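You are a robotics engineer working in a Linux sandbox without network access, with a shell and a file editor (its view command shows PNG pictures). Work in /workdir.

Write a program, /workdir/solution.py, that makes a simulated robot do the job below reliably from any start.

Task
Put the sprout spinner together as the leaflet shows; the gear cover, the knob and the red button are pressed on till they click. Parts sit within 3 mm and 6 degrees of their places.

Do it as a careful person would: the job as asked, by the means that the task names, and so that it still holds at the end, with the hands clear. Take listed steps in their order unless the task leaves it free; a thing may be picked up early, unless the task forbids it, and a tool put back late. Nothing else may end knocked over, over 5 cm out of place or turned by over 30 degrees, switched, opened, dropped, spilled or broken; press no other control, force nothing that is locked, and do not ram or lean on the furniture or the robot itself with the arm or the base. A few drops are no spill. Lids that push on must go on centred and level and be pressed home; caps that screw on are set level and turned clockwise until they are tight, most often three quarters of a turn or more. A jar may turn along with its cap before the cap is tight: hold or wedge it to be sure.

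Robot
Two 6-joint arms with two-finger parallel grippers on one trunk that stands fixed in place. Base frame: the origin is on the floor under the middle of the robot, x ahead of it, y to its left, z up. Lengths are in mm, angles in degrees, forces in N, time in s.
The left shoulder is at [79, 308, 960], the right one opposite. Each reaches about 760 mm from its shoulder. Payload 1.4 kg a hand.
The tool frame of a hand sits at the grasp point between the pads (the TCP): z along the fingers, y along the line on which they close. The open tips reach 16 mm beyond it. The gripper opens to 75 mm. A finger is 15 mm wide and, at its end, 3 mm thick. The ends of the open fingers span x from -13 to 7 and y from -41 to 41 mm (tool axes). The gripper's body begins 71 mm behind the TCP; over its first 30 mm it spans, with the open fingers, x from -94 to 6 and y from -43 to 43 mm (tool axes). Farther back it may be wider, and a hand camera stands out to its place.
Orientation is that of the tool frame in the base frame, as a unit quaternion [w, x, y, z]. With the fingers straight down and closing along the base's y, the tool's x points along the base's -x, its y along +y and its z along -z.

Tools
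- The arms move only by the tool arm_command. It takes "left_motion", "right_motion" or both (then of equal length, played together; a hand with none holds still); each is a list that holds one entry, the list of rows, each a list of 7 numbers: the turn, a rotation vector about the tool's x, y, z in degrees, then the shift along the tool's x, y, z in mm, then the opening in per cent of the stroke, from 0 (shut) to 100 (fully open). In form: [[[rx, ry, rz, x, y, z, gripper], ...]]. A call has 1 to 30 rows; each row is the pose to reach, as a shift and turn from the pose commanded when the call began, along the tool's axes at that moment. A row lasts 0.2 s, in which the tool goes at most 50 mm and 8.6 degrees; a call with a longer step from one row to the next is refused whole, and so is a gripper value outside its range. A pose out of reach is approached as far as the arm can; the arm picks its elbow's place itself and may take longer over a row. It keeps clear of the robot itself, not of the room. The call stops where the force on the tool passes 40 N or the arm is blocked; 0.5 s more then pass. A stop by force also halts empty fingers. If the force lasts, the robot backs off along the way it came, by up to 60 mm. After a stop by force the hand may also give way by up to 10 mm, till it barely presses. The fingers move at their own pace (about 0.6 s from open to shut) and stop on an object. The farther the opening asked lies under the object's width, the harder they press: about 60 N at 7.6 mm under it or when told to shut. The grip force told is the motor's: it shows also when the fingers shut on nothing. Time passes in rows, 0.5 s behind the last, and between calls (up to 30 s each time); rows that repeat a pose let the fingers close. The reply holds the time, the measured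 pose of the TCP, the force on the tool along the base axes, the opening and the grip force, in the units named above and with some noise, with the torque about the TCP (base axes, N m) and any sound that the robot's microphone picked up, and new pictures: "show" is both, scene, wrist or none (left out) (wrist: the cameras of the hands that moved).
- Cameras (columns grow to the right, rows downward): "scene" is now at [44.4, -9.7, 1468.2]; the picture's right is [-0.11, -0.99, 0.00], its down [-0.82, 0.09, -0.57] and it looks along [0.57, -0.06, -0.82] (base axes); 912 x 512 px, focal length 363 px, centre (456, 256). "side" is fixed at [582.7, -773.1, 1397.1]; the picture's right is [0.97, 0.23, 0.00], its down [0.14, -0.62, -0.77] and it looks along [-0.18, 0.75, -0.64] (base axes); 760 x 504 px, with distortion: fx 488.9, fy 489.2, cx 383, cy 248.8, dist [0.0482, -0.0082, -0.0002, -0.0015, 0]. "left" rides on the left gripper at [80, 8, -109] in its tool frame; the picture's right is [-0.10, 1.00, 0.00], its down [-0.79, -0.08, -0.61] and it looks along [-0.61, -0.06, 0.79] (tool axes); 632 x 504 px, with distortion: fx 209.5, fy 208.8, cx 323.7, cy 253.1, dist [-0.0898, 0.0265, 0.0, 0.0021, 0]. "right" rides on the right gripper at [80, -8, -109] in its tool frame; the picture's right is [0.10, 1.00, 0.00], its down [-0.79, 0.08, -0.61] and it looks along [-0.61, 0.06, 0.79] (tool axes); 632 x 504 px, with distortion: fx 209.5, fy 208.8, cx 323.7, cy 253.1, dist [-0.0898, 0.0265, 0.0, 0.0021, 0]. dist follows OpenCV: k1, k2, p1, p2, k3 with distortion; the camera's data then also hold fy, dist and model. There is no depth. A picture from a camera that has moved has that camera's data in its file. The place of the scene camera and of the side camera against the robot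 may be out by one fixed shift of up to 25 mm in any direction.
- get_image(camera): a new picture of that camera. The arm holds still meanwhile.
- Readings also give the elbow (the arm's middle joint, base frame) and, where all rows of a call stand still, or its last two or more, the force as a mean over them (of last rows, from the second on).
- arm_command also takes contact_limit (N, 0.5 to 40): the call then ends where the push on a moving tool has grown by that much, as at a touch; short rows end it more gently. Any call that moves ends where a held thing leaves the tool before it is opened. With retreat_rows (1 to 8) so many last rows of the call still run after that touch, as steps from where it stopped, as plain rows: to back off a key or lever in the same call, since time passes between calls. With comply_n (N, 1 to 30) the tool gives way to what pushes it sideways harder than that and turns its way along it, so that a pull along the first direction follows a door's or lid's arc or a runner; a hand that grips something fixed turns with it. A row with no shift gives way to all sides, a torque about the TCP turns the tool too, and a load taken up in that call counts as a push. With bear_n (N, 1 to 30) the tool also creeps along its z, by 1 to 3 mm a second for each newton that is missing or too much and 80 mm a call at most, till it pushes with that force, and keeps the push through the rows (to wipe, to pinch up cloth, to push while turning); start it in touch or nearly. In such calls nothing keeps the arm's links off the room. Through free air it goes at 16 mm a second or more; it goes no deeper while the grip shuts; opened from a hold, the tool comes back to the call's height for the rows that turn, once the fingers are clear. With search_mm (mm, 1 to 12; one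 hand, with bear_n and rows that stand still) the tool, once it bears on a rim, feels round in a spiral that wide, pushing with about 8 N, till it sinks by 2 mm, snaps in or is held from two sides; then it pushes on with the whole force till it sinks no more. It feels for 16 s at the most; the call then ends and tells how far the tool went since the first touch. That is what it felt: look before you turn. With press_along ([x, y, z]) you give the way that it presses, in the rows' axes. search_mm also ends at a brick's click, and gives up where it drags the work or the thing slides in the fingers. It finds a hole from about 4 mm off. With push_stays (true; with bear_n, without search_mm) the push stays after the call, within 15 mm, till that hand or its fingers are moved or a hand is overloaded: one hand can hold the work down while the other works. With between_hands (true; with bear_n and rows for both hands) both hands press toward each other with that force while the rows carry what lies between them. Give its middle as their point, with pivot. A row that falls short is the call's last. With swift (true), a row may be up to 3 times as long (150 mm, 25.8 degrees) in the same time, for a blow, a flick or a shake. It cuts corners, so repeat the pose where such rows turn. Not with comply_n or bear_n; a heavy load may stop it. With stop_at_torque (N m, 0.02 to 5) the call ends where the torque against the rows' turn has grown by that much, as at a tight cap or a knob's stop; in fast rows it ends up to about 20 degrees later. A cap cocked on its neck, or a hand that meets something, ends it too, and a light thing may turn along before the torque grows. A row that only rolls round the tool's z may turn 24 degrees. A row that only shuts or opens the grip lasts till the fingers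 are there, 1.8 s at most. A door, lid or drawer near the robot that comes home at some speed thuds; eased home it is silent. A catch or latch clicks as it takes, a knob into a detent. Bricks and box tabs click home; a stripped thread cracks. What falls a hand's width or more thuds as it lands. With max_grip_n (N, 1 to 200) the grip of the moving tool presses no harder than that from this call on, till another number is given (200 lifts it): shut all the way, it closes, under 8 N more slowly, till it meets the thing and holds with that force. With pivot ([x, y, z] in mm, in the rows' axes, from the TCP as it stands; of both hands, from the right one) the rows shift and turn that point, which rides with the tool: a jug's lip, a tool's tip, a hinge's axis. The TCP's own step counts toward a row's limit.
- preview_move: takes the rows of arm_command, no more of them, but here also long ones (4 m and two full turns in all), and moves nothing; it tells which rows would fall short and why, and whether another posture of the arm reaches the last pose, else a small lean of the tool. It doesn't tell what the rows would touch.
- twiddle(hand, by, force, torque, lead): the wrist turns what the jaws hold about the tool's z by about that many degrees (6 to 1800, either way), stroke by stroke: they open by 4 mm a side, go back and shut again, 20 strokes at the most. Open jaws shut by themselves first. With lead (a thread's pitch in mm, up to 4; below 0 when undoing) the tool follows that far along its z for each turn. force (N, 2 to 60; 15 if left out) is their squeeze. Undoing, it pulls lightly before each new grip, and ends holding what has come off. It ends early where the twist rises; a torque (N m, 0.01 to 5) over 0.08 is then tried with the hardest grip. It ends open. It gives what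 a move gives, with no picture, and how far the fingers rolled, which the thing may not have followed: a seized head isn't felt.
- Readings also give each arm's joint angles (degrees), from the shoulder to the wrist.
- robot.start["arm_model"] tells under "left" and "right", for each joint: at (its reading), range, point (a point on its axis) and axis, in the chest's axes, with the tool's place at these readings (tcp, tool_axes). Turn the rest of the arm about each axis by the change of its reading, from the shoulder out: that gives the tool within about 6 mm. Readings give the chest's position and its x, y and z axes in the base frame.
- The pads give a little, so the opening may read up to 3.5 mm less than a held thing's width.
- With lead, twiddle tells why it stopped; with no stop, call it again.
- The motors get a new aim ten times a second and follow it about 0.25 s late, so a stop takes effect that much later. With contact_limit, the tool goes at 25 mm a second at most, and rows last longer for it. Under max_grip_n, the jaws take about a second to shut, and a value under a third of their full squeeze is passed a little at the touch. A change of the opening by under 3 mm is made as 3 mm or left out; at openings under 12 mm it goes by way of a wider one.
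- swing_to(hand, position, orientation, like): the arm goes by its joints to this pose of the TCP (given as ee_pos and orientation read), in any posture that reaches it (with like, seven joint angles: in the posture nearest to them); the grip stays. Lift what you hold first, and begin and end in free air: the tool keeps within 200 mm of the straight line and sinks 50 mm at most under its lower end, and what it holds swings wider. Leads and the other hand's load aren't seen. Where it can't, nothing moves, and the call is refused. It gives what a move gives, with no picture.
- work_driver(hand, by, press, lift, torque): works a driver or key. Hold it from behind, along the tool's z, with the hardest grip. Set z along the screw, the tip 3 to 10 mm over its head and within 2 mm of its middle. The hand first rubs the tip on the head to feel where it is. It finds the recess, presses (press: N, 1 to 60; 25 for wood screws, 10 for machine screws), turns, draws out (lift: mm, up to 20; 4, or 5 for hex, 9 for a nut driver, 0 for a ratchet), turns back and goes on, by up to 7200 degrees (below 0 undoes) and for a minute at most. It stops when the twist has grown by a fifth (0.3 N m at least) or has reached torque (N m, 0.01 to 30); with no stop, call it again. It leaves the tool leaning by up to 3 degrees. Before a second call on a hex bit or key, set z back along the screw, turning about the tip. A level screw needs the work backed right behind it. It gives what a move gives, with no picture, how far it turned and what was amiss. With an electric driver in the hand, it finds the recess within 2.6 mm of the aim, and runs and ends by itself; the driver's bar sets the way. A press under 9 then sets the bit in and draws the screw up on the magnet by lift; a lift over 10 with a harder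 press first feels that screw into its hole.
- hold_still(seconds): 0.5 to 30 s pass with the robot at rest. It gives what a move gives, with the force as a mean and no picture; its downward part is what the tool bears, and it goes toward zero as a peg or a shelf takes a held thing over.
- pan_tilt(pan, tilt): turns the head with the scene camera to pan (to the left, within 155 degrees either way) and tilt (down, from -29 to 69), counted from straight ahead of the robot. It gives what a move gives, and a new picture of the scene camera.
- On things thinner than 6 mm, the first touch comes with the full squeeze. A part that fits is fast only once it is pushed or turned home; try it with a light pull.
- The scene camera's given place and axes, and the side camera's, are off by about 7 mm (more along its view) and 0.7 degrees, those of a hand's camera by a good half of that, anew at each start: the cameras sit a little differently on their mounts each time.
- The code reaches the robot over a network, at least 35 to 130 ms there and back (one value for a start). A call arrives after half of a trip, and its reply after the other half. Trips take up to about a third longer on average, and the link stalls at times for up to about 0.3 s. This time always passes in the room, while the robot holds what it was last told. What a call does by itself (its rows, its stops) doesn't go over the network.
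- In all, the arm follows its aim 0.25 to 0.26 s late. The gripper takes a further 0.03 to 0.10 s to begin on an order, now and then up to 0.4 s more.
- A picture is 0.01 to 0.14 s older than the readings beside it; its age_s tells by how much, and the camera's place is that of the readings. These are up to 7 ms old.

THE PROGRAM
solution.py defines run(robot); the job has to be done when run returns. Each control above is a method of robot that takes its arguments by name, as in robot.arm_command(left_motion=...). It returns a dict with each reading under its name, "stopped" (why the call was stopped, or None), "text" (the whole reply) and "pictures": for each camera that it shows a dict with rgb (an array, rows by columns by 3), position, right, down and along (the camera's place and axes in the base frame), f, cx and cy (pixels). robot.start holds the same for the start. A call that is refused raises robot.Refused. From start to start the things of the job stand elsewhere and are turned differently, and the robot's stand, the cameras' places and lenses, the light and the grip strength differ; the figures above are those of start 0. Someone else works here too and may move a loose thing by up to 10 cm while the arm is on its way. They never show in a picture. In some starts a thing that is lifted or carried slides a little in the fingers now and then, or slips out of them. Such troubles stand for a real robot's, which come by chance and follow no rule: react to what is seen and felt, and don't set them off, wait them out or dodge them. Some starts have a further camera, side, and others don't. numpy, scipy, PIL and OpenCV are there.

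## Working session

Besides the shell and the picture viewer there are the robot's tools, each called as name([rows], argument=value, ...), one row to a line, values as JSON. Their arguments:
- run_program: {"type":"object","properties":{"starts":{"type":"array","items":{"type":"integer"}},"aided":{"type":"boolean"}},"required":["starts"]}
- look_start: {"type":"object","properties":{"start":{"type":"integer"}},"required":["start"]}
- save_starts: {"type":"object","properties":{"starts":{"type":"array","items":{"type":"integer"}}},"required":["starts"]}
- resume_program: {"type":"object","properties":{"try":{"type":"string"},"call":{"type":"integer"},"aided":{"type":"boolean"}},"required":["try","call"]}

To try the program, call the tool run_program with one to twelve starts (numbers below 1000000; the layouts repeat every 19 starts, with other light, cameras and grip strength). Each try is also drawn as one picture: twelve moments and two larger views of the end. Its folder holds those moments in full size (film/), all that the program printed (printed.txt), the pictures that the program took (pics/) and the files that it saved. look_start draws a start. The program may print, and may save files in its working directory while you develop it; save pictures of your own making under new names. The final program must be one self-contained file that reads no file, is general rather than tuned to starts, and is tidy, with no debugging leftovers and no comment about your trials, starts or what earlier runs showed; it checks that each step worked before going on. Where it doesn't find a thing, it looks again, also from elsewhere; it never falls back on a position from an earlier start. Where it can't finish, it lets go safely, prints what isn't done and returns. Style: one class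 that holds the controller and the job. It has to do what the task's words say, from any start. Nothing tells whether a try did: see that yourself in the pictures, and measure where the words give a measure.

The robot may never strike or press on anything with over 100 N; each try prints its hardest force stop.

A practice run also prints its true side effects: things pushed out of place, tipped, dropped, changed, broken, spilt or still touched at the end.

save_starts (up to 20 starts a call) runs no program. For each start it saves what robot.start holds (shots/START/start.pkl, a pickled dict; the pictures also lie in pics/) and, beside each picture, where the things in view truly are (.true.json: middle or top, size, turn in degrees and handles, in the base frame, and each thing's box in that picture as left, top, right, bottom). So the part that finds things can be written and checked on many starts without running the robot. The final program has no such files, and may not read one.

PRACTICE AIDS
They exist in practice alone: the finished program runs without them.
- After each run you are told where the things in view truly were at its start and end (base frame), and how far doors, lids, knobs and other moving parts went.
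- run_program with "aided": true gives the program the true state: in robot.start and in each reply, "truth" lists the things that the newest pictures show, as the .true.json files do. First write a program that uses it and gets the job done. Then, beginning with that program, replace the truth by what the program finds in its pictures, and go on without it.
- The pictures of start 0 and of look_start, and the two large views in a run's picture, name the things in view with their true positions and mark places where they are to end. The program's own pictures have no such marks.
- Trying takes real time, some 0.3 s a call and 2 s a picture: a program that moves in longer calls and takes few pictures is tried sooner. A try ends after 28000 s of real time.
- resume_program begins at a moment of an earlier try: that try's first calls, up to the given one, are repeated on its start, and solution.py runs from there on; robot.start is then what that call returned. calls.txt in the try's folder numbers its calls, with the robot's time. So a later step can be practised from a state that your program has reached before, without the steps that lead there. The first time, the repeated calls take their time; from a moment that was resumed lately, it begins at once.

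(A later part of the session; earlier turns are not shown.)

```bash
cd /workdir && cat src/a_geometry.py src/b_parts.py
```

```text
"""Puts the sprout spinner together in the order of its leaflet."""
from itertools import product
from types import SimpleNamespace as Record

import cv2
import numpy as np
from scipy.ndimage import grey_erosion
from scipy.optimize import minimize
from scipy.spatial import ConvexHull
from scipy.spatial.transform import Rotation
from scipy.special import expit

cv2.setNumThreads(1)

# ---------------------------------------------------------------- poses (4 x 4, mm)

UP = np.array([0.0, 0.0, 1.0])
DEG = np.pi / 180
FAR = 28.0


def rot(vector):
    return cv2.Rodrigues(np.asarray(vector, float))[0]


def rotvec(R):
    return Rotation.from_matrix(R[:3, :3]).as_rotvec()


def rz(degrees):
    return rot([0, 0, degrees * DEG])


def pose(R=np.eye(3), p=(0, 0, 0)):
    T = np.eye(4)
    T[:3, :3], T[:3, 3] = R[:3, :3], p
    return T


def shift(x=0.0, y=0.0, z=0.0):
    return pose(p=(x, y, z))


def inv(T):
    return pose(T[:3, :3].T, -T[:3, :3].T @ T[:3, 3])


def apply(T, points):
    return np.asarray(points, float) @ T[:3, :3].T + T[:3, 3]


def nudge(T, d):
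    """T shifted by d[:3] and turned about its own origin by d[3:], both in the outer axes."""
    return pose(rot(d[3:]) @ T[:3, :3], T[:3, 3] + d[:3])


def gap(A, B):
    """The nudge that takes B to A."""
    return np.r_[A[:3, 3] - B[:3, 3], rotvec(A[:3, :3] @ B[:3, :3].T)]


def carry(lever):
    """Turns the nudge of a body into that of a point at this lever."""
    return np.block([[np.eye(3), -skew(lever)], [np.zeros((3, 3)), np.eye(3)]])


def twice(T):
    return np.kron(np.eye(2), T[:3, :3])


def doubt(across, along, tilt, spin):
    """The covariance of a nudge, from its spread across and along z in mm, and off and about z in degrees."""
    return np.diag([across, across, along, tilt * DEG, tilt * DEG, spin * DEG]) ** 2


def norm(v):
    return np.linalg.norm(v, axis=-1)


def unit(v):
    v = np.asarray(v, float)
    return v / (norm(v)[..., None] + 1e-12)


def skew(v):
    return np.array([[0, -v[2], v[1]], [v[2], 0, -v[0]], [-v[1], v[0], 0]])


def square_up(M):
    u, _, v = np.linalg.svd(M)
    return u @ v


def wrap(degrees, period=360.0):
    return (degrees + period / 2) % period - period / 2


def heading(v):
    return np.arctan2(v[1], v[0]) / DEG


def angle(a, b):
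    return np.arccos(np.clip(unit(a) @ unit(b), -1, 1)) / DEG


def turn_onto(a, b):
    """The shortest rotation that takes direction a to direction b."""
    return rot(unit(np.cross(a, b) + 1e-9) * angle(a, b) * DEG)


# ---------------------------------------------------------------- solids and their edges


def lathe(profile, at=(0, 0), cut=False):
    """A counter-clockwise (radius, height) outline turned about an upright axis."""
    return Record(kind="lathe", outline=list(profile), at=np.array([*at, 0.0]), cut=cut)


def rod(r, z0, z1, at=(0, 0), bevel=0.0, cut=False):
    top = [(r, z1 - bevel), (r - bevel, z1)] if bevel else [(r, z1)]
    return lathe([(0, z0), (r, z0), *top, (0, z1)], at, cut)


def box(x0, x1, y0, y1, z0, z1, cut=False):
    return hull(list(product((x0, x1), (y0, y1), (z0, z1))), cut)


def cube(side, z0, z1, cut=False):
    return box(-side / 2, side / 2, -side / 2, side / 2, z0, z1, cut)


def slab(x, y, radius, z0, z1):
    """A box of these half sizes with round upright corners."""
    corners = list(product((radius - x, x - radius), (radius - y, y - radius)))
    return [box(-x, x, radius - y, y - radius, z0, z1), box(radius - x, x - radius, -y, y, z0, z1),
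            *[rod(radius, z0, z1, at) for at in corners]]


def cog(teeth, root, tip, root_width, tip_width, z0, z1, roof, phase=0.0):
    """A gear wheel whose teeth end in a roof above and below."""
    tooth = [(r, side * share * width / 2, z) for r, width in ((root - 0.5, root_width), (tip, tip_width)) for side in (-1, 1)
             for share, z in ((0.25, z0), (1, z0 + roof), (1, z1 - roof), (0.25, z1))]
    return [rod(root, z0, z1)] + [hull(tooth @ rz(phase + 360 * k / teeth).T) for k in range(teeth)]


def peg(*levels):
    """A square shaft from its (side, height) levels."""
    return hull([(x * side / 2, y * side / 2, z) for side, z in levels for x in (-1, 1) for y in (-1, 1)])


def hull(points, cut=False):
    convex = ConvexHull(points)
    planes = convex.equations
    edges = [np.intersect1d(convex.simplices[a], convex.simplices[b]) for a, near in enumerate(convex.neighbors)
             for b in near if a < b and planes[a, :3] @ planes[b, :3] < 0.995]
    return Record(kind="hull", edges=convex.points[np.array(edges)], planes=np.unique(planes.round(6), axis=0), cut=cut)


def sides(outline):
    return zip(outline, outline[1:] + outline[:1])


def in_outline(outline, x, y):
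    inside = np.zeros(np.broadcast(x, y).shape, bool)
    for (a, b), (c, d) in sides(outline):
        if b != d:
            inside ^= ((b > y) != (d > y)) & (x < a + (y - b) * (c - a) / (d - b))
    return inside


def in_solids(solids, x, y, z):
    inside = np.zeros(np.broadcast(x, y, z).shape, bool)
    for s in solids:
        if s.kind == "lathe":
            here = in_outline(s.outline, np.hypot(x - s.at[0], y - s.at[1]) + 1e-6, z)
        else:
            here = np.ones_like(inside)
            for a, b, c, d in s.planes:
                here &= a * x + b * y + c * z + d <= 0
        inside = inside & ~here if s.cut else inside | here
    return inside


def edge_points(solids, step):
    """Points and tangents along all edges, wider apart on large ones, and the cones that show an outline."""
    def count(length, size):
        return max(1, int(length / (step * (1 + size / 90))))

    P, T, cones = [np.zeros((0, 3))], [np.zeros((0, 3))], []
    for s in solids:
        if s.kind == "lathe":
            for (r, z), (r1, z1) in sides(s.outline):
                if r > 0:
                    n = count(2 * np.pi * r, 2 * r)
                    t = (np.arange(n) + 0.5) * 2 * np.pi / n
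                    P.append(s.at + np.c_[r * np.cos(t), r * np.sin(t), np.full(n, z)])
                    T.append(np.c_[-np.sin(t), np.cos(t), 0 * t])
                if r + r1 > 0 and z1 > z and not s.cut:
                    cones.append((s.at, r, z, r1, z1, count(z1 - z, z1 - z)))
        else:
            for u, v in s.edges:
                n = count(norm(v - u), norm(v - u))
                P.append(u + np.outer((np.arange(n) + 0.5) / n, v - u))
                T.append(np.tile(unit(v - u), (n, 1)))
    return np.vstack(P), np.vstack(T), cones


def make_grid(solids, cell, border):
    corners = edge_points(solids, 1.0)[0]
    low = corners.min(0) - border
    steps = [np.arange(a, b + cell, cell, dtype=np.float32) for a, b in zip(low, corners.max(0) + border)]
    return Record(grid=in_solids(solids, *np.ix_(*steps)), low=low, high=np.array([s[-1] for s in steps]), cell=cell)


def make_field(solids, cell):
    """The distance from a body, for each cell near it."""
    field = make_grid(solids, cell, FAR + cell / 2)
    squares, steps = np.where(field.grid, np.float32(0), np.float32(1e4)), np.arange(-int(FAR / cell), int(FAR / cell) + 1)
    for shape in ((-1, 1, 1), (1, -1, 1), (1, 1, -1)):
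        squares = grey_erosion(squares, structure=-steps.reshape(shape) ** 2, mode="nearest")
    field.grid = np.minimum(cell * (np.sqrt(squares) - 0.5), 2 * FAR).astype(np.float16)
    return field


def make_shape(solids, colour, cell, marks=None, shading=0.45):
    """A body as filled cells, with the sharp edges of all or the marked solids and the faces that meet at each."""
    P, T, cones = edge_points(marks or solids, 1.3)
    across = unit(np.cross(T, [0.31, 0.53, 0.79]))
    t = (np.arange(36) + 0.3) * np.pi / 18
    ring = across[:, None] * np.cos(t)[:, None] + np.cross(T, across)[:, None] * np.sin(t)[:, None]
    filled = in_solids(solids, *np.moveaxis(P[:, None] + 0.25 * ring, -1, 0))
    share = filled.mean(1)
    keep = (share > 0.05) & (share < 0.9) & (abs(share - 0.5) > 0.04)
    N = -unit((ring * filled[..., None]).sum(1))
    return Record(P=P[keep], T=T[keep], N=N[keep], bend=np.pi * (0.5 - share[keep]), cones=cones,
                  colour=np.array(colour, float), shading=shading, **vars(make_grid(solids, cell, 2 * cell)))


def contours(shape, eye):
    """Sharp edges and outlines of round faces as seen from eye: points, tangents, outward normals, bends."""
    P, T, N, bend = [shape.P], [shape.T], [shape.N], [shape.bend]
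    for at, r0, z0, r1, z1, n in shape.cones:
        e, slope, f = eye - at, (r1 - r0) / (z1 - z0), (np.arange(n) + 0.5) / n
        cosine = (r0 + slope * (e[2] - z0)) / max(np.hypot(*e[:2]), 1e-6)
        for side in (-1, 1):
            t = np.arctan2(e[1], e[0]) + side * np.arccos(np.clip(cosine, -1, 1))
            out = np.array([np.cos(t), np.sin(t), 0])
            P.append(at + np.outer(r0 + f * (r1 - r0), out) + np.outer(z0 + f * (z1 - z0), UP))
            T.append(np.tile(unit(out * slope + UP), (n, 1)))
            N.append(np.tile(unit(out - slope * UP) * (1 if abs(cosine) < 1 else -1), (n, 1)))
            bend.append(np.full(n, 0.3))
    return np.vstack(P), np.vstack(T), np.vstack(N), np.concatenate(bend)


def value_at(shape, X):
    i = np.clip(np.rint((X - shape.low) / shape.cell).astype(np.int32), 0, np.array(shape.grid.shape) - 1)
    return shape.grid[i[..., 0], i[..., 1], i[..., 2]]


def first_hit(shape, A, B):
    """The share of each way from A to B at which it enters the shape; inf where it doesn't."""
    D = np.where(abs(B - A) < 1e-9, 1e-9, B - A)
    a, b = (shape.low - A) / D, (shape.high - A) / D
    t0, t1 = np.maximum(np.minimum(a, b).max(1), 0), np.minimum(np.maximum(a, b).min(1), 1)
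    near, hit = t1 > t0, np.full(len(A), np.inf)
    if near.any():
        n = int(np.clip(((t1 - t0) * norm(D))[near].max() / (2.5 * shape.cell), 4, 90))
        t = t0[near, None] + (t1 - t0)[near, None] * np.linspace(0, 1, n) ** 1.3
        hit[near] = np.where(value_at(shape, A[near, None] + t[..., None] * D[near, None]), t, np.inf).min(1)
    return hit


# ---------------------------------------------------------------- the parts (origin: the middle of the foot)

WHITE, TABLE, WOOD, BLACK = (185, 185, 183), (170, 170, 165), (155, 118, 78), (30, 30, 30)
COLOURS = {"white": WHITE, "green": (85, 135, 25), "yellow": (170, 122, 15), "red": (160, 16, 14), "grey": (60, 62, 68)}
BOARD = np.array([150.0, 400.0, 16.0])
RING = lathe([(5.6, 0), (13.8, 0), (13.8, 15.6), (5.6, 15.6)], at=(-85, -130))
PAD = np.array([0.5, 0, 10])
HOLD = [("tool", float, (4, 4)), ("width", float), ("opening", float), ("cost", float), ("firm", bool)]
SMALL_PITCH, LARGE_PITCH = 360 / 10, 360 / 22


def grips(face, width, gaps, spins, across=(1, 0, 0), x=0.0, cost=0.0, spare=14.0, firm=True):
    """Tool poses that pinch a part from every side along an upright line, the tips a gap short of the face's far end."""
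    y = unit(across)
    line, found = unit(UP - y * y[2]), []
    for side, pitch, short in product((-1, 1), range(0, 360, 10), gaps):
        z = rot(y * pitch * DEG) @ -line
        R, from_above = np.c_[np.cross(side * y, z), side * y, z], z @ line < 1e-6
        lowest = 6 * abs(z @ line) + 6.5 * abs(R[:, 0] @ line)
        pad = x * np.eye(3)[0] + line * (face[0] + short + lowest if from_above else face[1] - short - lowest)
        found += [(pose(rz(spin)) @ pose(R, pad - R @ PAD), width, min(width + spare, 75.0), cost + (short - gaps[0]) / 4, firm)
                  for spin in spins]
    return found


def make_part(solids, tint, cell, holds, spot, key=None, square=None, clear=(), symmetry=None, shading=0.45):
    """spot: radius, height and length of its patch of colour; key, square: solids that tell its turn, and the turns to try."""
    shape = make_shape(solids, COLOURS[tint], cell, shading=shading)
    cloud = edge_points([*solids, *clear], 2.5)[0]
    filled = np.argwhere(shape.grid)
    centre = (shape.low + shape.high) / 2
    key, square = (mark and (make_shape(solids, COLOURS[tint], cell, mark[0]), mark[1]) for mark in (key, square))
    return Record(shape=shape, tint=tint, holds=np.array(holds, HOLD), spot=spot, symmetry=symmetry, centre=centre, cloud=cloud,
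                  radius=norm(cloud - centre).max(), hull=cloud[ConvexHull(cloud).vertices], key=key, square=square,
                  inner=shape.low + cell * filled[np.random.RandomState(0).randint(len(filled), size=200)],
                  field=make_field([*solids, *clear], 1.5 if cell > 0.55 else 1.0))


def make_parts():
    half, whole = range(0, 180, 15), range(0, 360, 15)
    lugs = [solid for s in (-1, 1) for solid in (box(s * 74.4, s * 97, -12, 12, 72.3, 75.8),
                                                 rod(2.9, 75.8, 86.8, (s * 86.3, 0), bevel=1.3))]
    ears = [solid for s in (-1, 1) for solid in (box(s * 74, s * 86.4, -7.1, 7.1, 0, 4), rod(10, 0, 4, (s * 86.4, 0)),
                                                 rod(3.4, 0, 4, (s * 86.4, 0), cut=True))]
    posts = [rod(3.75, 4, 14.2, (32, 0), bevel=0.7), rod(3.8, 4, 11.2, (-46.7, 0), bevel=0.7),
             *[box(-12, 43.7, s * 29.8, s * 32.4, 4, 8.1) for s in (-1, 1)]]
    socket = cube(8.9, 9, 19, cut=True)
    small_teeth, small_shaft = cog(10, 7.75, 11.8, 3.6, 1.1, 12.7, 20.9, 1), peg((5.6, 0), (8, 1.3), (8, 7.4))
    large_teeth, large_shaft = cog(22, 19.4, 23.85, 3.2, 0.7, 0, 8, 1.2, LARGE_PITCH / 2), peg((10, 19.6), (10, 28.5), (8, 30))
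    cover_hole = [rod(7.7, 12, 16, (10, 0), cut=True), rod(8, 13.2, 14.71, (10, 0), cut=True)]
    return {
        "bowl": make_part(
            [rod(64, 0, 2.7), rod(14, 2.7, 6.8), rod(5, 6.8, 18, bevel=1.5), *lugs], "white", 0.8,
            grips((52, 76), 3, (2, 9), whole, across=(1, 0, -0.145), x=62.5, spare=20), (62, 3),
            key=(lugs, range(-90, 90, 4)), clear=[lathe([(61, 3), (64, 0), (75, 76), (72, 76)])], symmetry=180),
        "basket": make_part(
            [lathe([(5.3, 0), (50.2, 0), (62.6, 54.3), (59.4, 54.3), (47.3, 4), (9.1, 4), (9.1, 13), (5.3, 13)])], "green", 0.8,
            grips((3.9, 12.9), 18, (2, 3.2), half)
            + grips((36, 55.7), 3, (2, 8), whole, across=(1, 0, -0.232), x=48.4, cost=4, spare=20, firm=False), (62, 35, 26)),
        "plate": make_part(
            [lathe([(0, 0), (58.5, 0), (58.5, 6), (63, 6), (63, 9), (11, 9), (11, 19), (0, 19)]), socket],
            "grey", 0.6, grips((9, 19), 22, (2.2, 3.5), half), (60, 8),
            square=([socket], range(-45, 45, 3)), symmetry=90),
        "lid": make_part(
            [lathe([(7, 0), (75.5, 0), (75.5, 15), (72.4, 15), (72.4, 4), (7, 4)]), *ears, *posts], "white", 0.5,
            grips((4, 15), 3, (2.2,), whole, x=74, spare=16), (73, 8),
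            key=(ears + posts, range(-180, 180, 4)), symmetry=360),
        "small gear": make_part(
            [*small_teeth, rod(5.9, 7.4, 12.7), small_shaft], "yellow", 0.25,
            grips((12.7, 21), 22.8, (0.9,), range(18, 180, 36)) + grips((12.7, 21), 23.8, (0.9,), range(0, 180, 36), cost=2), (11, 16),
            key=(small_teeth, range(-18, 18, 4)), square=([small_shaft], SMALL_PITCH * np.arange(-2, 3)), symmetry=180),
        "large gear": make_part(
            [*large_teeth, rod(6.9, 7.6, 19.6), large_shaft, rod(4, 0, 11, cut=True)], "yellow", 0.3,
            grips((7.6, 19.6), 14, (2.2, 4), half) + grips((-3, 11), 47.5, (1,), half, cost=4, firm=False), (22, 8),
            key=(large_teeth, range(-8, 8, 2)), square=([large_shaft], LARGE_PITCH * np.arange(-5, 6)), symmetry=180),
        "gear cover": make_part(
            [*slab(39.9, 28.9, 5.8, 0, 13.2), box(-39.9, 39.9, -28.8, 28.8, 13.2, 14.7), box(-36, 36, -25, 25, 0, 13.2, cut=True),
             *cover_hole], "green", 0.4,
            grips((0, 15), 58, (7,), (90,), spare=17)
            + [hold for x in (-24, 24) for hold in grips((0, 15), 58, (4,), (0,), (0, 1, 0), x, 5, 17, firm=False)], (30, 12, 22),
            key=(cover_hole, (0, 180)), symmetry=360, shading=0.08),
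        "crank": make_part(
            [rod(12, 0, 11.1), box(0, 44, -6.8, 6.8, 5.1, 11), rod(10, 5.1, 11, (44, 0)),
             rod(3.9, 0, 23, (44, 0), bevel=1.1), cube(10.9, 0, 11.1, cut=True)], "grey", 0.3,
            grips((0, 11), 24, (2.2, 4), range(45, 136, 15))
            + grips((0, 11), 13.6, (2.2, 4), (0,), across=(0, 1, 0), x=22, cost=1)
            + grips((0, 14), 66, (1,), (0,), x=21, cost=4, firm=False), (10, 9, 44), symmetry=360),
        "knob": make_part(
            [lathe([(4, 0), (8.5, 0), (11, 12.2), (11.5, 21.4), (7.2, 26), (0, 26), (0, 12), (4, 12)])], "green", 0.3,
            grips((6, 26), 23, (4, 8), half), (11, 14), shading=0.08),
        "button": make_part(
            [lathe([(4, 0), (10, 0), (10, 12.5), (6, 14.4), (0, 15), (0, 9), (4, 9)])], "red", 0.3,
            grips((0, 15), 20, (2.5, 4.5), half), (9, 8), shading=0.08),
    }


def seat(on, at, entry, down, twist=0, click=False, droop=0):
    """Where a part belongs on another, how high over that it first meets it and last catches, and how far to twist it."""
    return Record(on=on, T=shift(*at), entry=entry, down=down, twist=twist, click=click, droop=droop)


SQUARES = {"plate": (19, 30), "small gear": (8, 60), "large gear": (27, 55)}
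TURNED_AS = {"lid": "plate", "crank": "large gear"}
HIDDEN_BY = {"basket": "lid", "plate": "lid", "small gear": "gear cover", "large gear": "crank"}
SEATS = {
    "basket": seat("bowl", (0, 0, 7), 11, 5),
    "plate": seat("bowl", (0, 0, 55), 6, 2.7),
    "lid": seat("bowl", (0, 0, 76), 11, 5),
    "small gear": seat("lid", (0, 0, -8.4), 7, 3.2, twist=24),
    "large gear": seat("lid", (32, 0, 4), 10, 4.5, twist=10),
    "gear cover": seat("lid", (22, 0, 4.4), 17, 2.5, click=True),
    "crank": seat("large gear", (0, 0, 19.6), 10.4, 4.7, twist=14, droop=7),
    "knob": seat("crank", (44, 0, 11), 12, 5, click=True),
    "button": seat("lid", (-46.7, 0, 4), 7.2, 3.2, click=True),
}


# ---------------------------------------------------------------- the hand (tool frame)

FINGER = [(16, -6, 3), (8, -11, 4), (0, -18, 5), (-14, -30, 7.6), (-37, -50, 17), (-60, -70, 28)]
SIGHT = np.linspace((12, 0, -8, 3), (80, 0, -109, 3), 20)


def finger_shape(side):
    """A finger as it hides things, from its rows of height, front edge and thickness."""
    rows = [[(x, side * y, z + 1.5) for x in (front - 1.5, 8.5) for y in (-0.8, thick + 1.5)] for z, front, thick in FINGER]
    return Record(corners=np.vstack(rows), **vars(make_shape([hull(a + b) for a, b in zip(rows, rows[1:])], BLACK, 0.8)))


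def hand_cloud(opening):
    """Points on the hand and wrist, each with the room that it needs."""
    heights, fronts, thicks = np.array(FINGER[::-1], float).T
    points = []
    for z in (16, 13.5, 11, 8, 5, 1.5, -2, -6, -10, -15, -20, -26, -32, -39, -46, -53, -60):
        front, thick, room = np.interp(z, heights, fronts), np.interp(z, heights, thicks), np.clip((4 - z) / 16, 0, 4)
        points += [(x, side * (opening / 2 + y), z, room)
                   for x in np.linspace(front, 7, 5) for y in (0.3, thick) for side in (-1, 1)]
    points += [(x, y, z, 7) for x in np.linspace(-94, 6, 7) for y in np.linspace(-43, 43, 6) for z in (-68, -100)]
    points += [(-44 + 42 * np.cos(t), 42 * np.sin(t), z, 10) for t in np.arange(10) * np.pi / 5 for z in (-130, -165, -200)]
    points += [(x, 0, -124, 14) for x in (10, 28, 46, 64)] + [(88, y, -120, 25) for y in (-8, 8)]
    return np.array(points)


def finger_edges(opening):
    """The fingers' outline as the hand's own camera sees it against a wall, each line with the finger on its right."""
    tip, knee, root = (6.1, 2.86, 13.46), (6.3, 7.59, -13.76), (6.6, 19.2, -42)
    rear, front, far = (5, 0.3, 14), (-7.7, -0.05, 11.5), (-50.25, 2.44, -36.9)
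    P, tangent = [], []
    for a, b, n in ((knee, tip, 16), (root, knee, 16), (front, far, 16), (rear, front, 3), (tip, rear, 2)):
        for side in (-1, 1):
            u, v = (np.add([a, b], (0, opening / 2, 0)) * (1, side, 1))[::-side]
            P.append(u + np.outer(np.linspace(0.12, 0.88, n), v - u))
            tangent += [unit(v - u)] * n
    return Record(P=np.vstack(P), tangent=np.array(tangent), filters=np.full((len(tangent), 3), -0.2),
                  trust=np.full(len(tangent), 2.0))
```

```bash
cd /workdir && cat src/c_vision.py src/d_arm.py
```

```text
# ---------------------------------------------------------------- pictures

DARK = 25.0
COLOUR_METRIC = np.linalg.inv(0.3 ** 2 + 0.12 ** 2 * np.eye(3))
EDGE_NOISE = 0.7


def make_view(picture):
    axes = np.array([picture["right"], picture["down"], picture["along"]], float).T
    return Record(image=cv2.GaussianBlur(picture["rgb"].astype(np.float32), (0, 0), 0.6),
                  focal=np.array([picture["f"], picture.get("fy", picture["f"])]),
                  centre=np.array([picture["cx"], picture["cy"]]),
                  dist=np.array(picture.get("dist", np.zeros(5)), float),
                  told=pose(square_up(axes), picture["position"]))


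def project(view, X):
    """Pixels of points in the camera's frame."""
    x, y = np.moveaxis(X[..., :2] / np.maximum(X[..., 2:], 1), -1, 0)
    k1, k2, p1, p2, k3 = view.dist
    r = np.minimum(x * x + y * y, 8)
    g = 1 + r * (k1 + r * (k2 + r * k3))
    bent = [x * g + 2 * p1 * x * y + p2 * (r + 2 * x * x), y * g + p1 * (r + 2 * y * y) + 2 * p2 * x * y]
    return np.stack(bent, -1) * view.focal + view.centre


def rays(view, pixels):
    pixels = np.asarray(pixels, float)
    X = np.concatenate([(pixels - view.centre) / view.focal, np.ones(pixels.shape[:-1] + (1,))], -1)
    for _ in range(12):
        X[..., :2] += 0.8 * (pixels - project(view, X)) / view.focal
    return unit(X)


def sample(image, pixels):
    pixels = np.asarray(pixels, np.float32)
    return cv2.remap(image, pixels[..., 0], pixels[..., 1], cv2.INTER_LINEAR, borderMode=cv2.BORDER_REPLICATE)


def in_picture(view, X, margin=6):
    u, (rows, columns) = project(view, X), view.image.shape[:2]
    return (X[..., 2] > 15) & (u > margin).all(-1) & (u < (columns - margin, rows - margin)).all(-1)


def expected_edges(view, shape, T, others, up, limit=420):
    """The edges of a shape at T that the camera sees, and the step in colour that each should show.

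    others holds (shape, pose) of what may stand before or behind it; all is in the camera's frame.
    """
    eye = inv(T)[:3, 3]
    P, tangent, N, bend = contours(shape, eye)
    chosen = np.nonzero(in_picture(view, apply(T, P)))[0]
    chosen = chosen[::1 + len(chosen) // (3 * limit)]
    start = P[chosen] + N[chosen] * 1.6 * shape.cell
    chosen = chosen[np.isinf(first_hit(shape, start, np.broadcast_to(eye, start.shape)))]
    whole = len(chosen)
    for other, at in others:
        X = apply(inv(at) @ T, P[chosen] + N[chosen] * 0.4 + unit(eye - P[chosen]) * 3.0)
        chosen = chosen[np.isinf(first_hit(other, X, np.broadcast_to(inv(at)[:3, 3], X.shape)))]
    shown = len(chosen) / max(whole, 1)
    chosen = chosen[np.linspace(0, len(chosen) - 1, min(len(chosen), limit)).astype(int)]
    P, tangent, N, bend = P[chosen], tangent[chosen], N[chosen], bend[chosen, None]
    sight = unit(P - eye)
    right = np.cross(sight, tangent)
    clear = norm(right) > 0.35
    right = unit(right)
    across = np.cross(N, tangent)
    start = P + (N * 0.7 + right * np.sign((right * N).sum(1))[:, None]) * 1.6 * shape.cell
    depth, behind = np.full(len(P), 1.0), np.tile(TABLE, (len(P), 1)).astype(float)
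    for other, at in [(shape, T), *others]:
        to = inv(at) @ T
        hit = first_hit(other, apply(to, start), apply(to, start + 300 * sight))
        behind[hit < depth] = other.colour * (0.75 if other is shape else 0.9)
        depth = np.minimum(depth, hit)
    colours = [behind.copy(), behind.copy()]
    for side in (-1, 1):
        normal = N * np.cos(bend) + side * across * np.sin(bend)
        spread = side * across * np.cos(bend) - N * np.sin(bend)
        lit = shape.colour * (1 - shape.shading * np.minimum(1 - normal @ (T[:3, :3].T @ up), 1.3))[:, None]
        facing, on_right = (normal * sight).sum(1) < -0.03, (spread * right).sum(1) > 0
        colours[1][facing & on_right] = lit[facing & on_right]
        colours[0][facing & ~on_right] = lit[facing & ~on_right]
    step = np.log(colours[1] + DARK) - np.log(colours[0] + DARK)
    filters = step @ COLOUR_METRIC
    contrast = (filters * step).sum(1)
    good = clear & (contrast > 0.12)
    return Record(P=P[good], tangent=tangent[good], filters=(filters / (contrast[:, None] + 1e-9))[good],
                  trust=np.minimum(np.sqrt(contrast[good]) / 1.5, 1), shown=shown)


def edge_slopes(view, edges, T):
    """Pixels and normals of the edges, and how far a nudge of T moves each along its normal."""
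    X = apply(T, edges.P)
    u = project(view, X)
    t = unit(project(view, X + 0.2 * edges.tangent @ T[:3, :3].T) - u)
    n = np.c_[-t[:, 1], t[:, 0]]
    G = np.stack([((project(view, X + 0.01 * e) - u) * n).sum(1) / 0.01 for e in np.eye(3)], 1)
    return u, n, np.c_[G, np.cross(X - T[:3, 3], G)]


def edge_response(view, edges, u, n, reach):
    """For each edge and each half pixel across it: the step found there, as a share of the expected one."""
    offsets = np.arange(-reach - 1, reach + 1.01, 0.5)
    line = u[:, None] + offsets[:, None] * n[:, None]
    along = np.c_[n[:, 1], -n[:, 0]][:, None]
    colour = sum(sample(view.image, line + a * along) for a in (-0.7, 0.7)) / 2 + DARK
    if reach > 3:
        level = (np.log(colour) * edges.filters[:, None]).sum(2)
    else:
        level = (colour * (edges.filters / colour.mean(1))[:, None]).sum(2)
    return 1.6 * (level[:, 4:] - level[:, :-4])


def fit_edges(view, edges, T, prior, covariance, search=True):
    """The pose near the prior at which the edges lie on the picture's, with what the picture tells of it."""
    stiffness = np.linalg.inv(covariance)
    if search:
        spread, dice = np.linalg.cholesky(covariance), np.random.RandomState(0)
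        for scale in (1.0, 0.55, 0.3, 0.15):
            u, n, J = edge_slopes(view, edges, T)
            pixels = scale * np.median(norm(J @ spread))
            if pixels < 0.45:
                break
            few, reach = slice(None, None, 1 + len(u) // 220), int(np.clip(3.5 * pixels, 4, 24))
            found = np.clip(edge_response(view, edges, u, n, reach)[few], 0, 0.7) * edges.trust[few, None]
            found = cv2.GaussianBlur(found.astype(np.float32), (0, 1), 0.3 + 0.5 * pixels)
            tries = np.vstack([np.zeros(6), dice.randn(900, 6) @ spread.T * scale * 1.2])
            at = np.clip(np.rint((tries @ J[few].T + reach) * 2), 0, 4 * reach).astype(int)
            off = tries + gap(T, prior)
            score = found[np.arange(len(found)), at].mean(1) - 0.0015 * ((off @ stiffness) * off).sum(1)
            T = nudge(T, tries[score.argmax()])
    for width in (1.5, 1.0, 0.7, 0.7):
        u, n, J = edge_slopes(view, edges, T)
        found, offsets = edge_response(view, edges, u, n, 3), np.arange(-2.5, 2.6, 0.5)
        a, b, c = found[:, :-2], found[:, 1:-1], found[:, 2:]
        merit = np.where((b > a) & (b >= c) & (b > 0.08), np.minimum(b, 1) * np.exp(-(offsets / width) ** 2 / 4), 0)
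        best = (np.arange(len(u)), merit.argmax(1))
        miss = (offsets + 0.25 * (a - c) / np.minimum(a - 2 * b + c, -1e-6))[best]
        strength = np.where(merit[best] > 0, np.clip(b[best] / 0.4 - 0.2, 0, 1), 0)
        step = np.zeros(6)
        for _ in range(3):
            left = miss - J @ step
            weight = edges.trust * strength / (1 + (left / (0.6 * width)) ** 2) ** 2
            told = J.T @ (J * weight[:, None]) / EDGE_NOISE ** 2
            pull = J.T @ (weight * miss) / EDGE_NOISE ** 2
            step = np.linalg.solve(told + stiffness, pull - stiffness @ gap(T, prior))
        T = nudge(T, step)
    agree = edges.trust * strength * np.exp(-(miss - J @ step) ** 2 / 1.0)
    return Record(T=T, told=told, pull=pull - told @ step, quality=agree.sum() / edges.trust.sum())


def edge_support(view, edges, T, blur):
    """How much of the expected steps the picture shows within about blur pixels of the edges."""
    u, n, _ = edge_slopes(view, edges, T)
    found = np.clip(edge_response(view, edges, u, n, 4), 0, 0.7)
    near = np.exp(-0.5 * (np.arange(-4, 4.1, 0.5) / blur) ** 2)
    return (found @ near / near.sum() * edges.trust).sum(), edges.trust.sum()


def white_level(image):
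    """The colour that walls and the table have in this camera."""
    pixels = image[::6, ::6].reshape(-1, 3) + 4
    bright, warm = pixels.mean(1), pixels[:, 0] / pixels[:, 2]
    chosen = (bright > np.percentile(bright, 55)) & (pixels.max(1) < 258)
    return np.median(pixels[chosen & (warm <= np.percentile(warm[chosen], 60))], 0)


def tint_masks(image, white):
    """The pixels of each colour. Grey plastic is bluer than a shadow, by a measure that the light on the wood gives."""
    level = np.log(image / white.astype(np.float32) + 0.06)
    a, b, bright = level[..., 0] - level[..., 1], level[..., 1] - level[..., 2], (image / white).mean(2)
    wood, plain = (a > 0.09) & (b > a) & (b > 0.2) & (b < 0.62), (abs(a + 0.02) < 0.13) & (abs(b) < 0.18)
    lit = wood & (bright > 0.4)
    warmth, tan = (np.median((a + b)[lit]), np.median(b[lit])) if lit.sum() > 2000 else (0.55, 0.35)
    dark = plain & (bright > 0.07) & (bright < 0.55)
    grey = dark & (cv2.dilate(tidy(dark & (a + b < 1.4 * np.clip(warmth, 0.47, 0.6) - 0.75), 2), np.ones((7, 7), np.uint8)) > 0)
    yellow = (a > 0.05) & (a < 0.7) & (b > max(0.62, 1.9 * tan))
    return {"green": (a < -0.04) & (b > 0.3), "yellow": yellow, "red": a > np.clip(3 * bright + 0.2, 0.5, 0.8), "wood": wood,
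            "grey": grey, "white": plain & ~grey & (bright > 0.42), "shade": plain & ~grey & (bright <= 0.42)}


def tidy(mask, size):
    """A mask without its specks."""
    return cv2.morphologyEx(mask.astype(np.uint8), cv2.MORPH_OPEN, np.ones((size, size), np.uint8))


def fit_board(view, T, covariance):
    """A rough pose of the board: all wood lies within its outline, and little of the white table."""
    _, labels, stats, _ = cv2.connectedComponentsWithStats(tidy(view.tints["wood"], 3))
    wood, spread = (labels > 0) & (stats[:, 4] > 0.3 * stats[1:, 4].max(initial=0))[labels], np.linalg.cholesky(covariance)
    blurred = cv2.GaussianBlur(wood.astype(np.float32), (0, 0), 7)
    chance = (0.03 + 4 * blurred * (1 - blurred)).ravel().astype(float)
    row, column = np.divmod(np.random.RandomState(0).choice(wood.size, 2500, p=chance / chance.sum()), wood.shape[1])
    sights, worth = rays(view, np.c_[column, row]), (wood - 0.6 * view.tints["white"] - 0.2 * view.tints["shade"])[row, column]

    def misfit(x, blur):
        at, out = nudge(T, spread @ x), np.inf
        eye, ray = inv(at)[:3, 3], sights @ at[:3, :3]
        for level in (0, -BOARD[2]):
            far = (eye[2] - level) / np.maximum(-ray[:, 2:], 0.02)
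            slope = np.hypot(1, ray[:, :2] / np.maximum(-ray[:, 2:], 0.02))
            out = np.minimum(out, ((abs(eye + far * ray)[:, :2] - BOARD[:2]) / (far * slope)).max(1) * view.focal[0])
        return x @ x - abs(worth) @ np.log(0.2 + expit(-np.sign(worth) * out / blur))

    x = np.zeros(6)
    for blur in (24, 12, 6, 3, 1.5):
        x = minimize(misfit, x, args=(blur,), options={"maxiter": 25, "eps": 1e-4}).x
    return nudge(T, spread @ x)


def patch_scores(view, mask, board, on_board, radius, height, length=0):
    """Places on the table, and how well a round or oblong patch of the mask shows at each."""
    x, y = np.meshgrid(np.arange(-260.0, 300, 2), np.arange(-640.0, 640, 2))
    places = np.stack([x, y, 0 * x], -1)
    pixels = project(view, apply(board, places + height * UP))
    top, motley = (sample(m.astype(np.float32), pixels) for m in (mask, tidy(~np.any(list(view.tints.values()), 0), 2)))
    if on_board:
        top *= (abs(x) < BOARD[0] - 6) & (abs(y) < BOARD[1] - 6)
    u, v = 2 * np.mgrid[-50:51, -50:51]
    scores = []
    for t in np.arange(0, 180, 22.5 if length else 180) * DEG:
        r = np.hypot(np.maximum(abs(u * np.cos(t) + v * np.sin(t)) - length / 2, 0), v * np.cos(t) - u * np.sin(t))
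        disc, around = r < radius, (r > radius + 7) & (r < radius + 22)
        scores.append(cv2.filter2D(top, -1, (disc / disc.sum() - 0.8 * around / around.sum()).astype(np.float32)))
    score = np.max(scores, 0) - cv2.GaussianBlur(motley, (0, 0), 10)
    return places, np.where((x > -BOARD[0] - 25) & (x < BOARD[0] + 20) & (abs(y) < 570), score, -1)


def outline_planes(view, mask, centre, radius):
    """Normals of planes through the camera that touch the patch of the mask nearest to centre, or None."""
    size = view.focal[0] * radius / norm(centre)
    joined = cv2.morphologyEx(mask.astype(np.uint8), cv2.MORPH_CLOSE, np.ones((3, 3), np.uint8))
    _, labels, stats, middles = cv2.connectedComponentsWithStats(cv2.morphologyEx(joined, cv2.MORPH_OPEN, np.ones((2, 2), np.uint8)))
    off = norm(middles - project(view, centre)) / (size + 25)
    merit = np.where(off < 1.5, np.minimum(stats[:, 4] / size ** 2, 1) * np.exp(-off ** 2), 0)[1:]
    if not len(merit) or merit.max() < 0.08:
        return None
    corners = cv2.convexHull(np.argwhere(labels == 1 + merit.argmax())[:, ::-1].astype(np.float32))[:, 0]
    sights = rays(view, corners - 0.5 + 0.3 * unit(corners - corners.mean(0)))
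    axis = unit(sights.mean(0))
    t = np.arange(24) * np.pi / 12
    out = np.c_[np.cos(t), np.sin(t), 0 * t] @ turn_onto(UP, axis).T
    return unit(out - np.outer(((sights / (sights @ axis)[:, None]) @ out.T).max(0), axis))


def fit_outlines(part, normals, offsets):
    """Poses at which the part touches these planes (normal . x = offset), each with its misfit in mm."""
    corners = part.hull[::1 + len(part.hull) // 160]

    def misfit(R):
        reach = offsets - np.concatenate([(normals @ some @ corners.T).max(2) for some in np.array_split(R, 1 + len(R) // 200)])
        weight = np.ones_like(reach)
        for _ in range(3):
            A = normals.T * weight[:, None]
            p = np.linalg.solve(A @ normals + 1e-6 * np.eye(3), A @ reach[..., None])[..., 0]
            weight = 1 / (1 + (reach - p @ normals.T) ** 2)
        return -np.log(weight).mean(1), p

    n = np.arange(150)
    height, about = 1 - 2 * n / 149, n * 2.39996
    ups = np.c_[np.sqrt(1 - height ** 2) * np.cos(about), np.sqrt(1 - height ** 2) * np.sin(about), height]
    spins = range(0, 360, 15) if part.symmetry == 360 else [0]
    R = np.array([turn_onto(UP, up) for up in ups])[:, None] @ np.array([rz(spin) for spin in spins])
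    R, dice, found = R.reshape(-1, 3, 3), np.random.RandomState(0), []
    cost = misfit(R)[0]
    for k in range(6):
        best = R[cost.argmin() if k else cost[:len(spins)].argmin()]
        like = (R * best).sum((1, 2)) > 2.5 if part.symmetry == 360 else R[:, :, 2] @ best[:, 2] > 0.75
        cost[like] = np.inf
        for scale in (7, 4, 2, 1):
            tries = Rotation.from_rotvec(np.vstack([np.zeros(3), dice.randn(40, 3)]) * scale * DEG).as_matrix() @ best
            value, p = misfit(tries)
            best, entry = tries[value.argmin()], (np.sqrt(value.min()), pose(tries[value.argmin()], p[value.argmin()]))
        found.append(entry)
    return sorted(found, key=lambda entry: entry[0])


# ---------------------------------------------------------------- arms (joint angles in radians)

AXES = (2, 1, 1, 1, 0, 2)


def turns(axis, angles):
    """Poses turned about the x, y or z axis by each of the angles."""
    T = np.tile(np.eye(4), np.shape(angles) + (1, 1))
    i, j = (axis + 1) % 3, (axis + 2) % 3
    T[..., i, i] = T[..., j, j] = np.cos(angles)
    T[..., j, i], T[..., i, j] = np.sin(angles), -np.sin(angles)
    return T


def make_arm(model, chest):
    """Link lengths and joint limits, with the angles counted from the arm stretched upward."""
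    at, limits, points, axes = (np.delete(np.array(model[k], float), 2, 0) for k in ("at", "range", "point", "axis"))
    points += chest
    tool = pose(square_up(np.array(model["tool_axes"]).T), np.add(model["tcp"], chest))
    wrist = points[4] + axes[4] * ((points[5] - points[4]) @ axes[4])
    lengths = norm(np.diff([*points[1:4], wrist], axis=0))
    links = [shift(*points[0, :2], points[1, 2]), shift(norm((points[1] - points[0])[:2])),
             *[shift(z=length) for length in lengths], np.eye(4), shift(*-apply(inv(tool), wrist))]
    arm = Record(links=links, lengths=lengths)
    q = solve_arm(arm, tool)
    sense = np.sign((joint_axes(arm, q)[0] * axes).sum(1))
    arm.low, arm.high = np.sort(q[:, None] + sense[:, None] * (limits - at[:, None]) * DEG).T + [[3 * DEG], [-3 * DEG]]
    arm.low[2] = 27 * DEG
    return arm


def arm_frames(arm, q):
    frames = [np.eye(4)]
    for k, axis in enumerate(AXES):
        frames.append(frames[-1] @ arm.links[k] @ turns(axis, q[..., k]))
    return frames[1:] + [frames[-1] @ arm.links[6]]


def joint_axes(arm, q):
    """The joints' axes, and the nudge of the tool for a turn of each joint."""
    frames = arm_frames(arm, q)
    axes = np.array([T[:3, axis] for T, axis in zip(frames, AXES)])
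    levers = frames[-1][:3, 3] - np.array(frames[:6])[:, :3, 3]
    return axes, np.c_[np.cross(axes, levers), axes].T


def solve_arm(arm, T, least_bend=0.0):
    """Joint angles for tool poses; out of reach, the arm points toward them with its elbow at the least bend."""
    upper, fore, link = arm.lengths
    x, y, z = np.moveaxis((T @ inv(arm.links[6]))[..., :3, 3] - arm.links[0][:3, 3], -1, 0)
    swing = np.arctan2(y, x)
    R = turns(2, -swing) @ T
    pitch = np.arctan2(R[..., 0, 2], R[..., 2, 2]) % (2 * np.pi)
    out, up = np.hypot(x, y) - arm.links[1][0, 3] - link * np.sin(pitch), z - link * np.cos(pitch)
    elbow = np.arccos(np.clip((out ** 2 + up ** 2 - upper ** 2 - fore ** 2) / (2 * upper * fore), -1, np.cos(least_bend)))
    shoulder = np.arctan2(out, up) - np.arctan2(fore * np.sin(elbow), upper + fore * np.cos(elbow))
    return np.stack([swing, shoulder, elbow, pitch - shoulder - elbow, -np.arcsin(np.clip(R[..., 1, 2], -1, 1)),
                     np.arctan2(R[..., 1, 0], R[..., 1, 1])], -1)


def slack(arm, q, roll=0):
    """Degrees left to the nearest joint limit, with some more kept for the last joint."""
    return (np.minimum(q - arm.low, arm.high - q) / DEG - (0, 0, 0, 0, 0, roll)).min(-1)


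def tool_poses(arm, q):
    return arm_frames(arm, np.asarray(q))[-1]


def aimed(p, yaw, pitch, roll=0):
    """The tool at p with the fingers pitched from straight down toward the heading yaw."""
    return pose(rz(yaw) @ rot([0, (180 - pitch) * DEG, 0]) @ rot([roll * DEG, 0, 0]), p)


def raised(T, height):
    T = np.array(T)
    T[..., 2, 3] += height
    return T


def efforts(arm, path, pace):
    """How many rows each step of a path of joint angles takes, at pace mm a row."""
    T = tool_poses(arm, path)
    turned = np.arccos(np.clip(((T[1:, :3, :3] * T[:-1, :3, :3]).sum((1, 2)) - 1) / 2, -1, 1)) / DEG
    return np.maximum(norm(np.diff(T[:, :3, 3], axis=0)) / pace, turned / min(7.5, pace / 2))


def paced(arm, path, pace):
    """A path of joint angles in rows of at most pace mm, eased at both ends."""
    effort = np.r_[0, np.cumsum(efforts(arm, path, pace) + 1e-9)]
    rows = int(effort[-1]) + 3
    speed = np.minimum(np.minimum(np.arange(rows), np.arange(rows)[::-1]) / 3 + 1 / 3, 1)
    return np.stack([np.interp(np.cumsum(speed) / speed.sum() * effort[-1], effort, joint) for joint in np.transpose(path)], 1)
```

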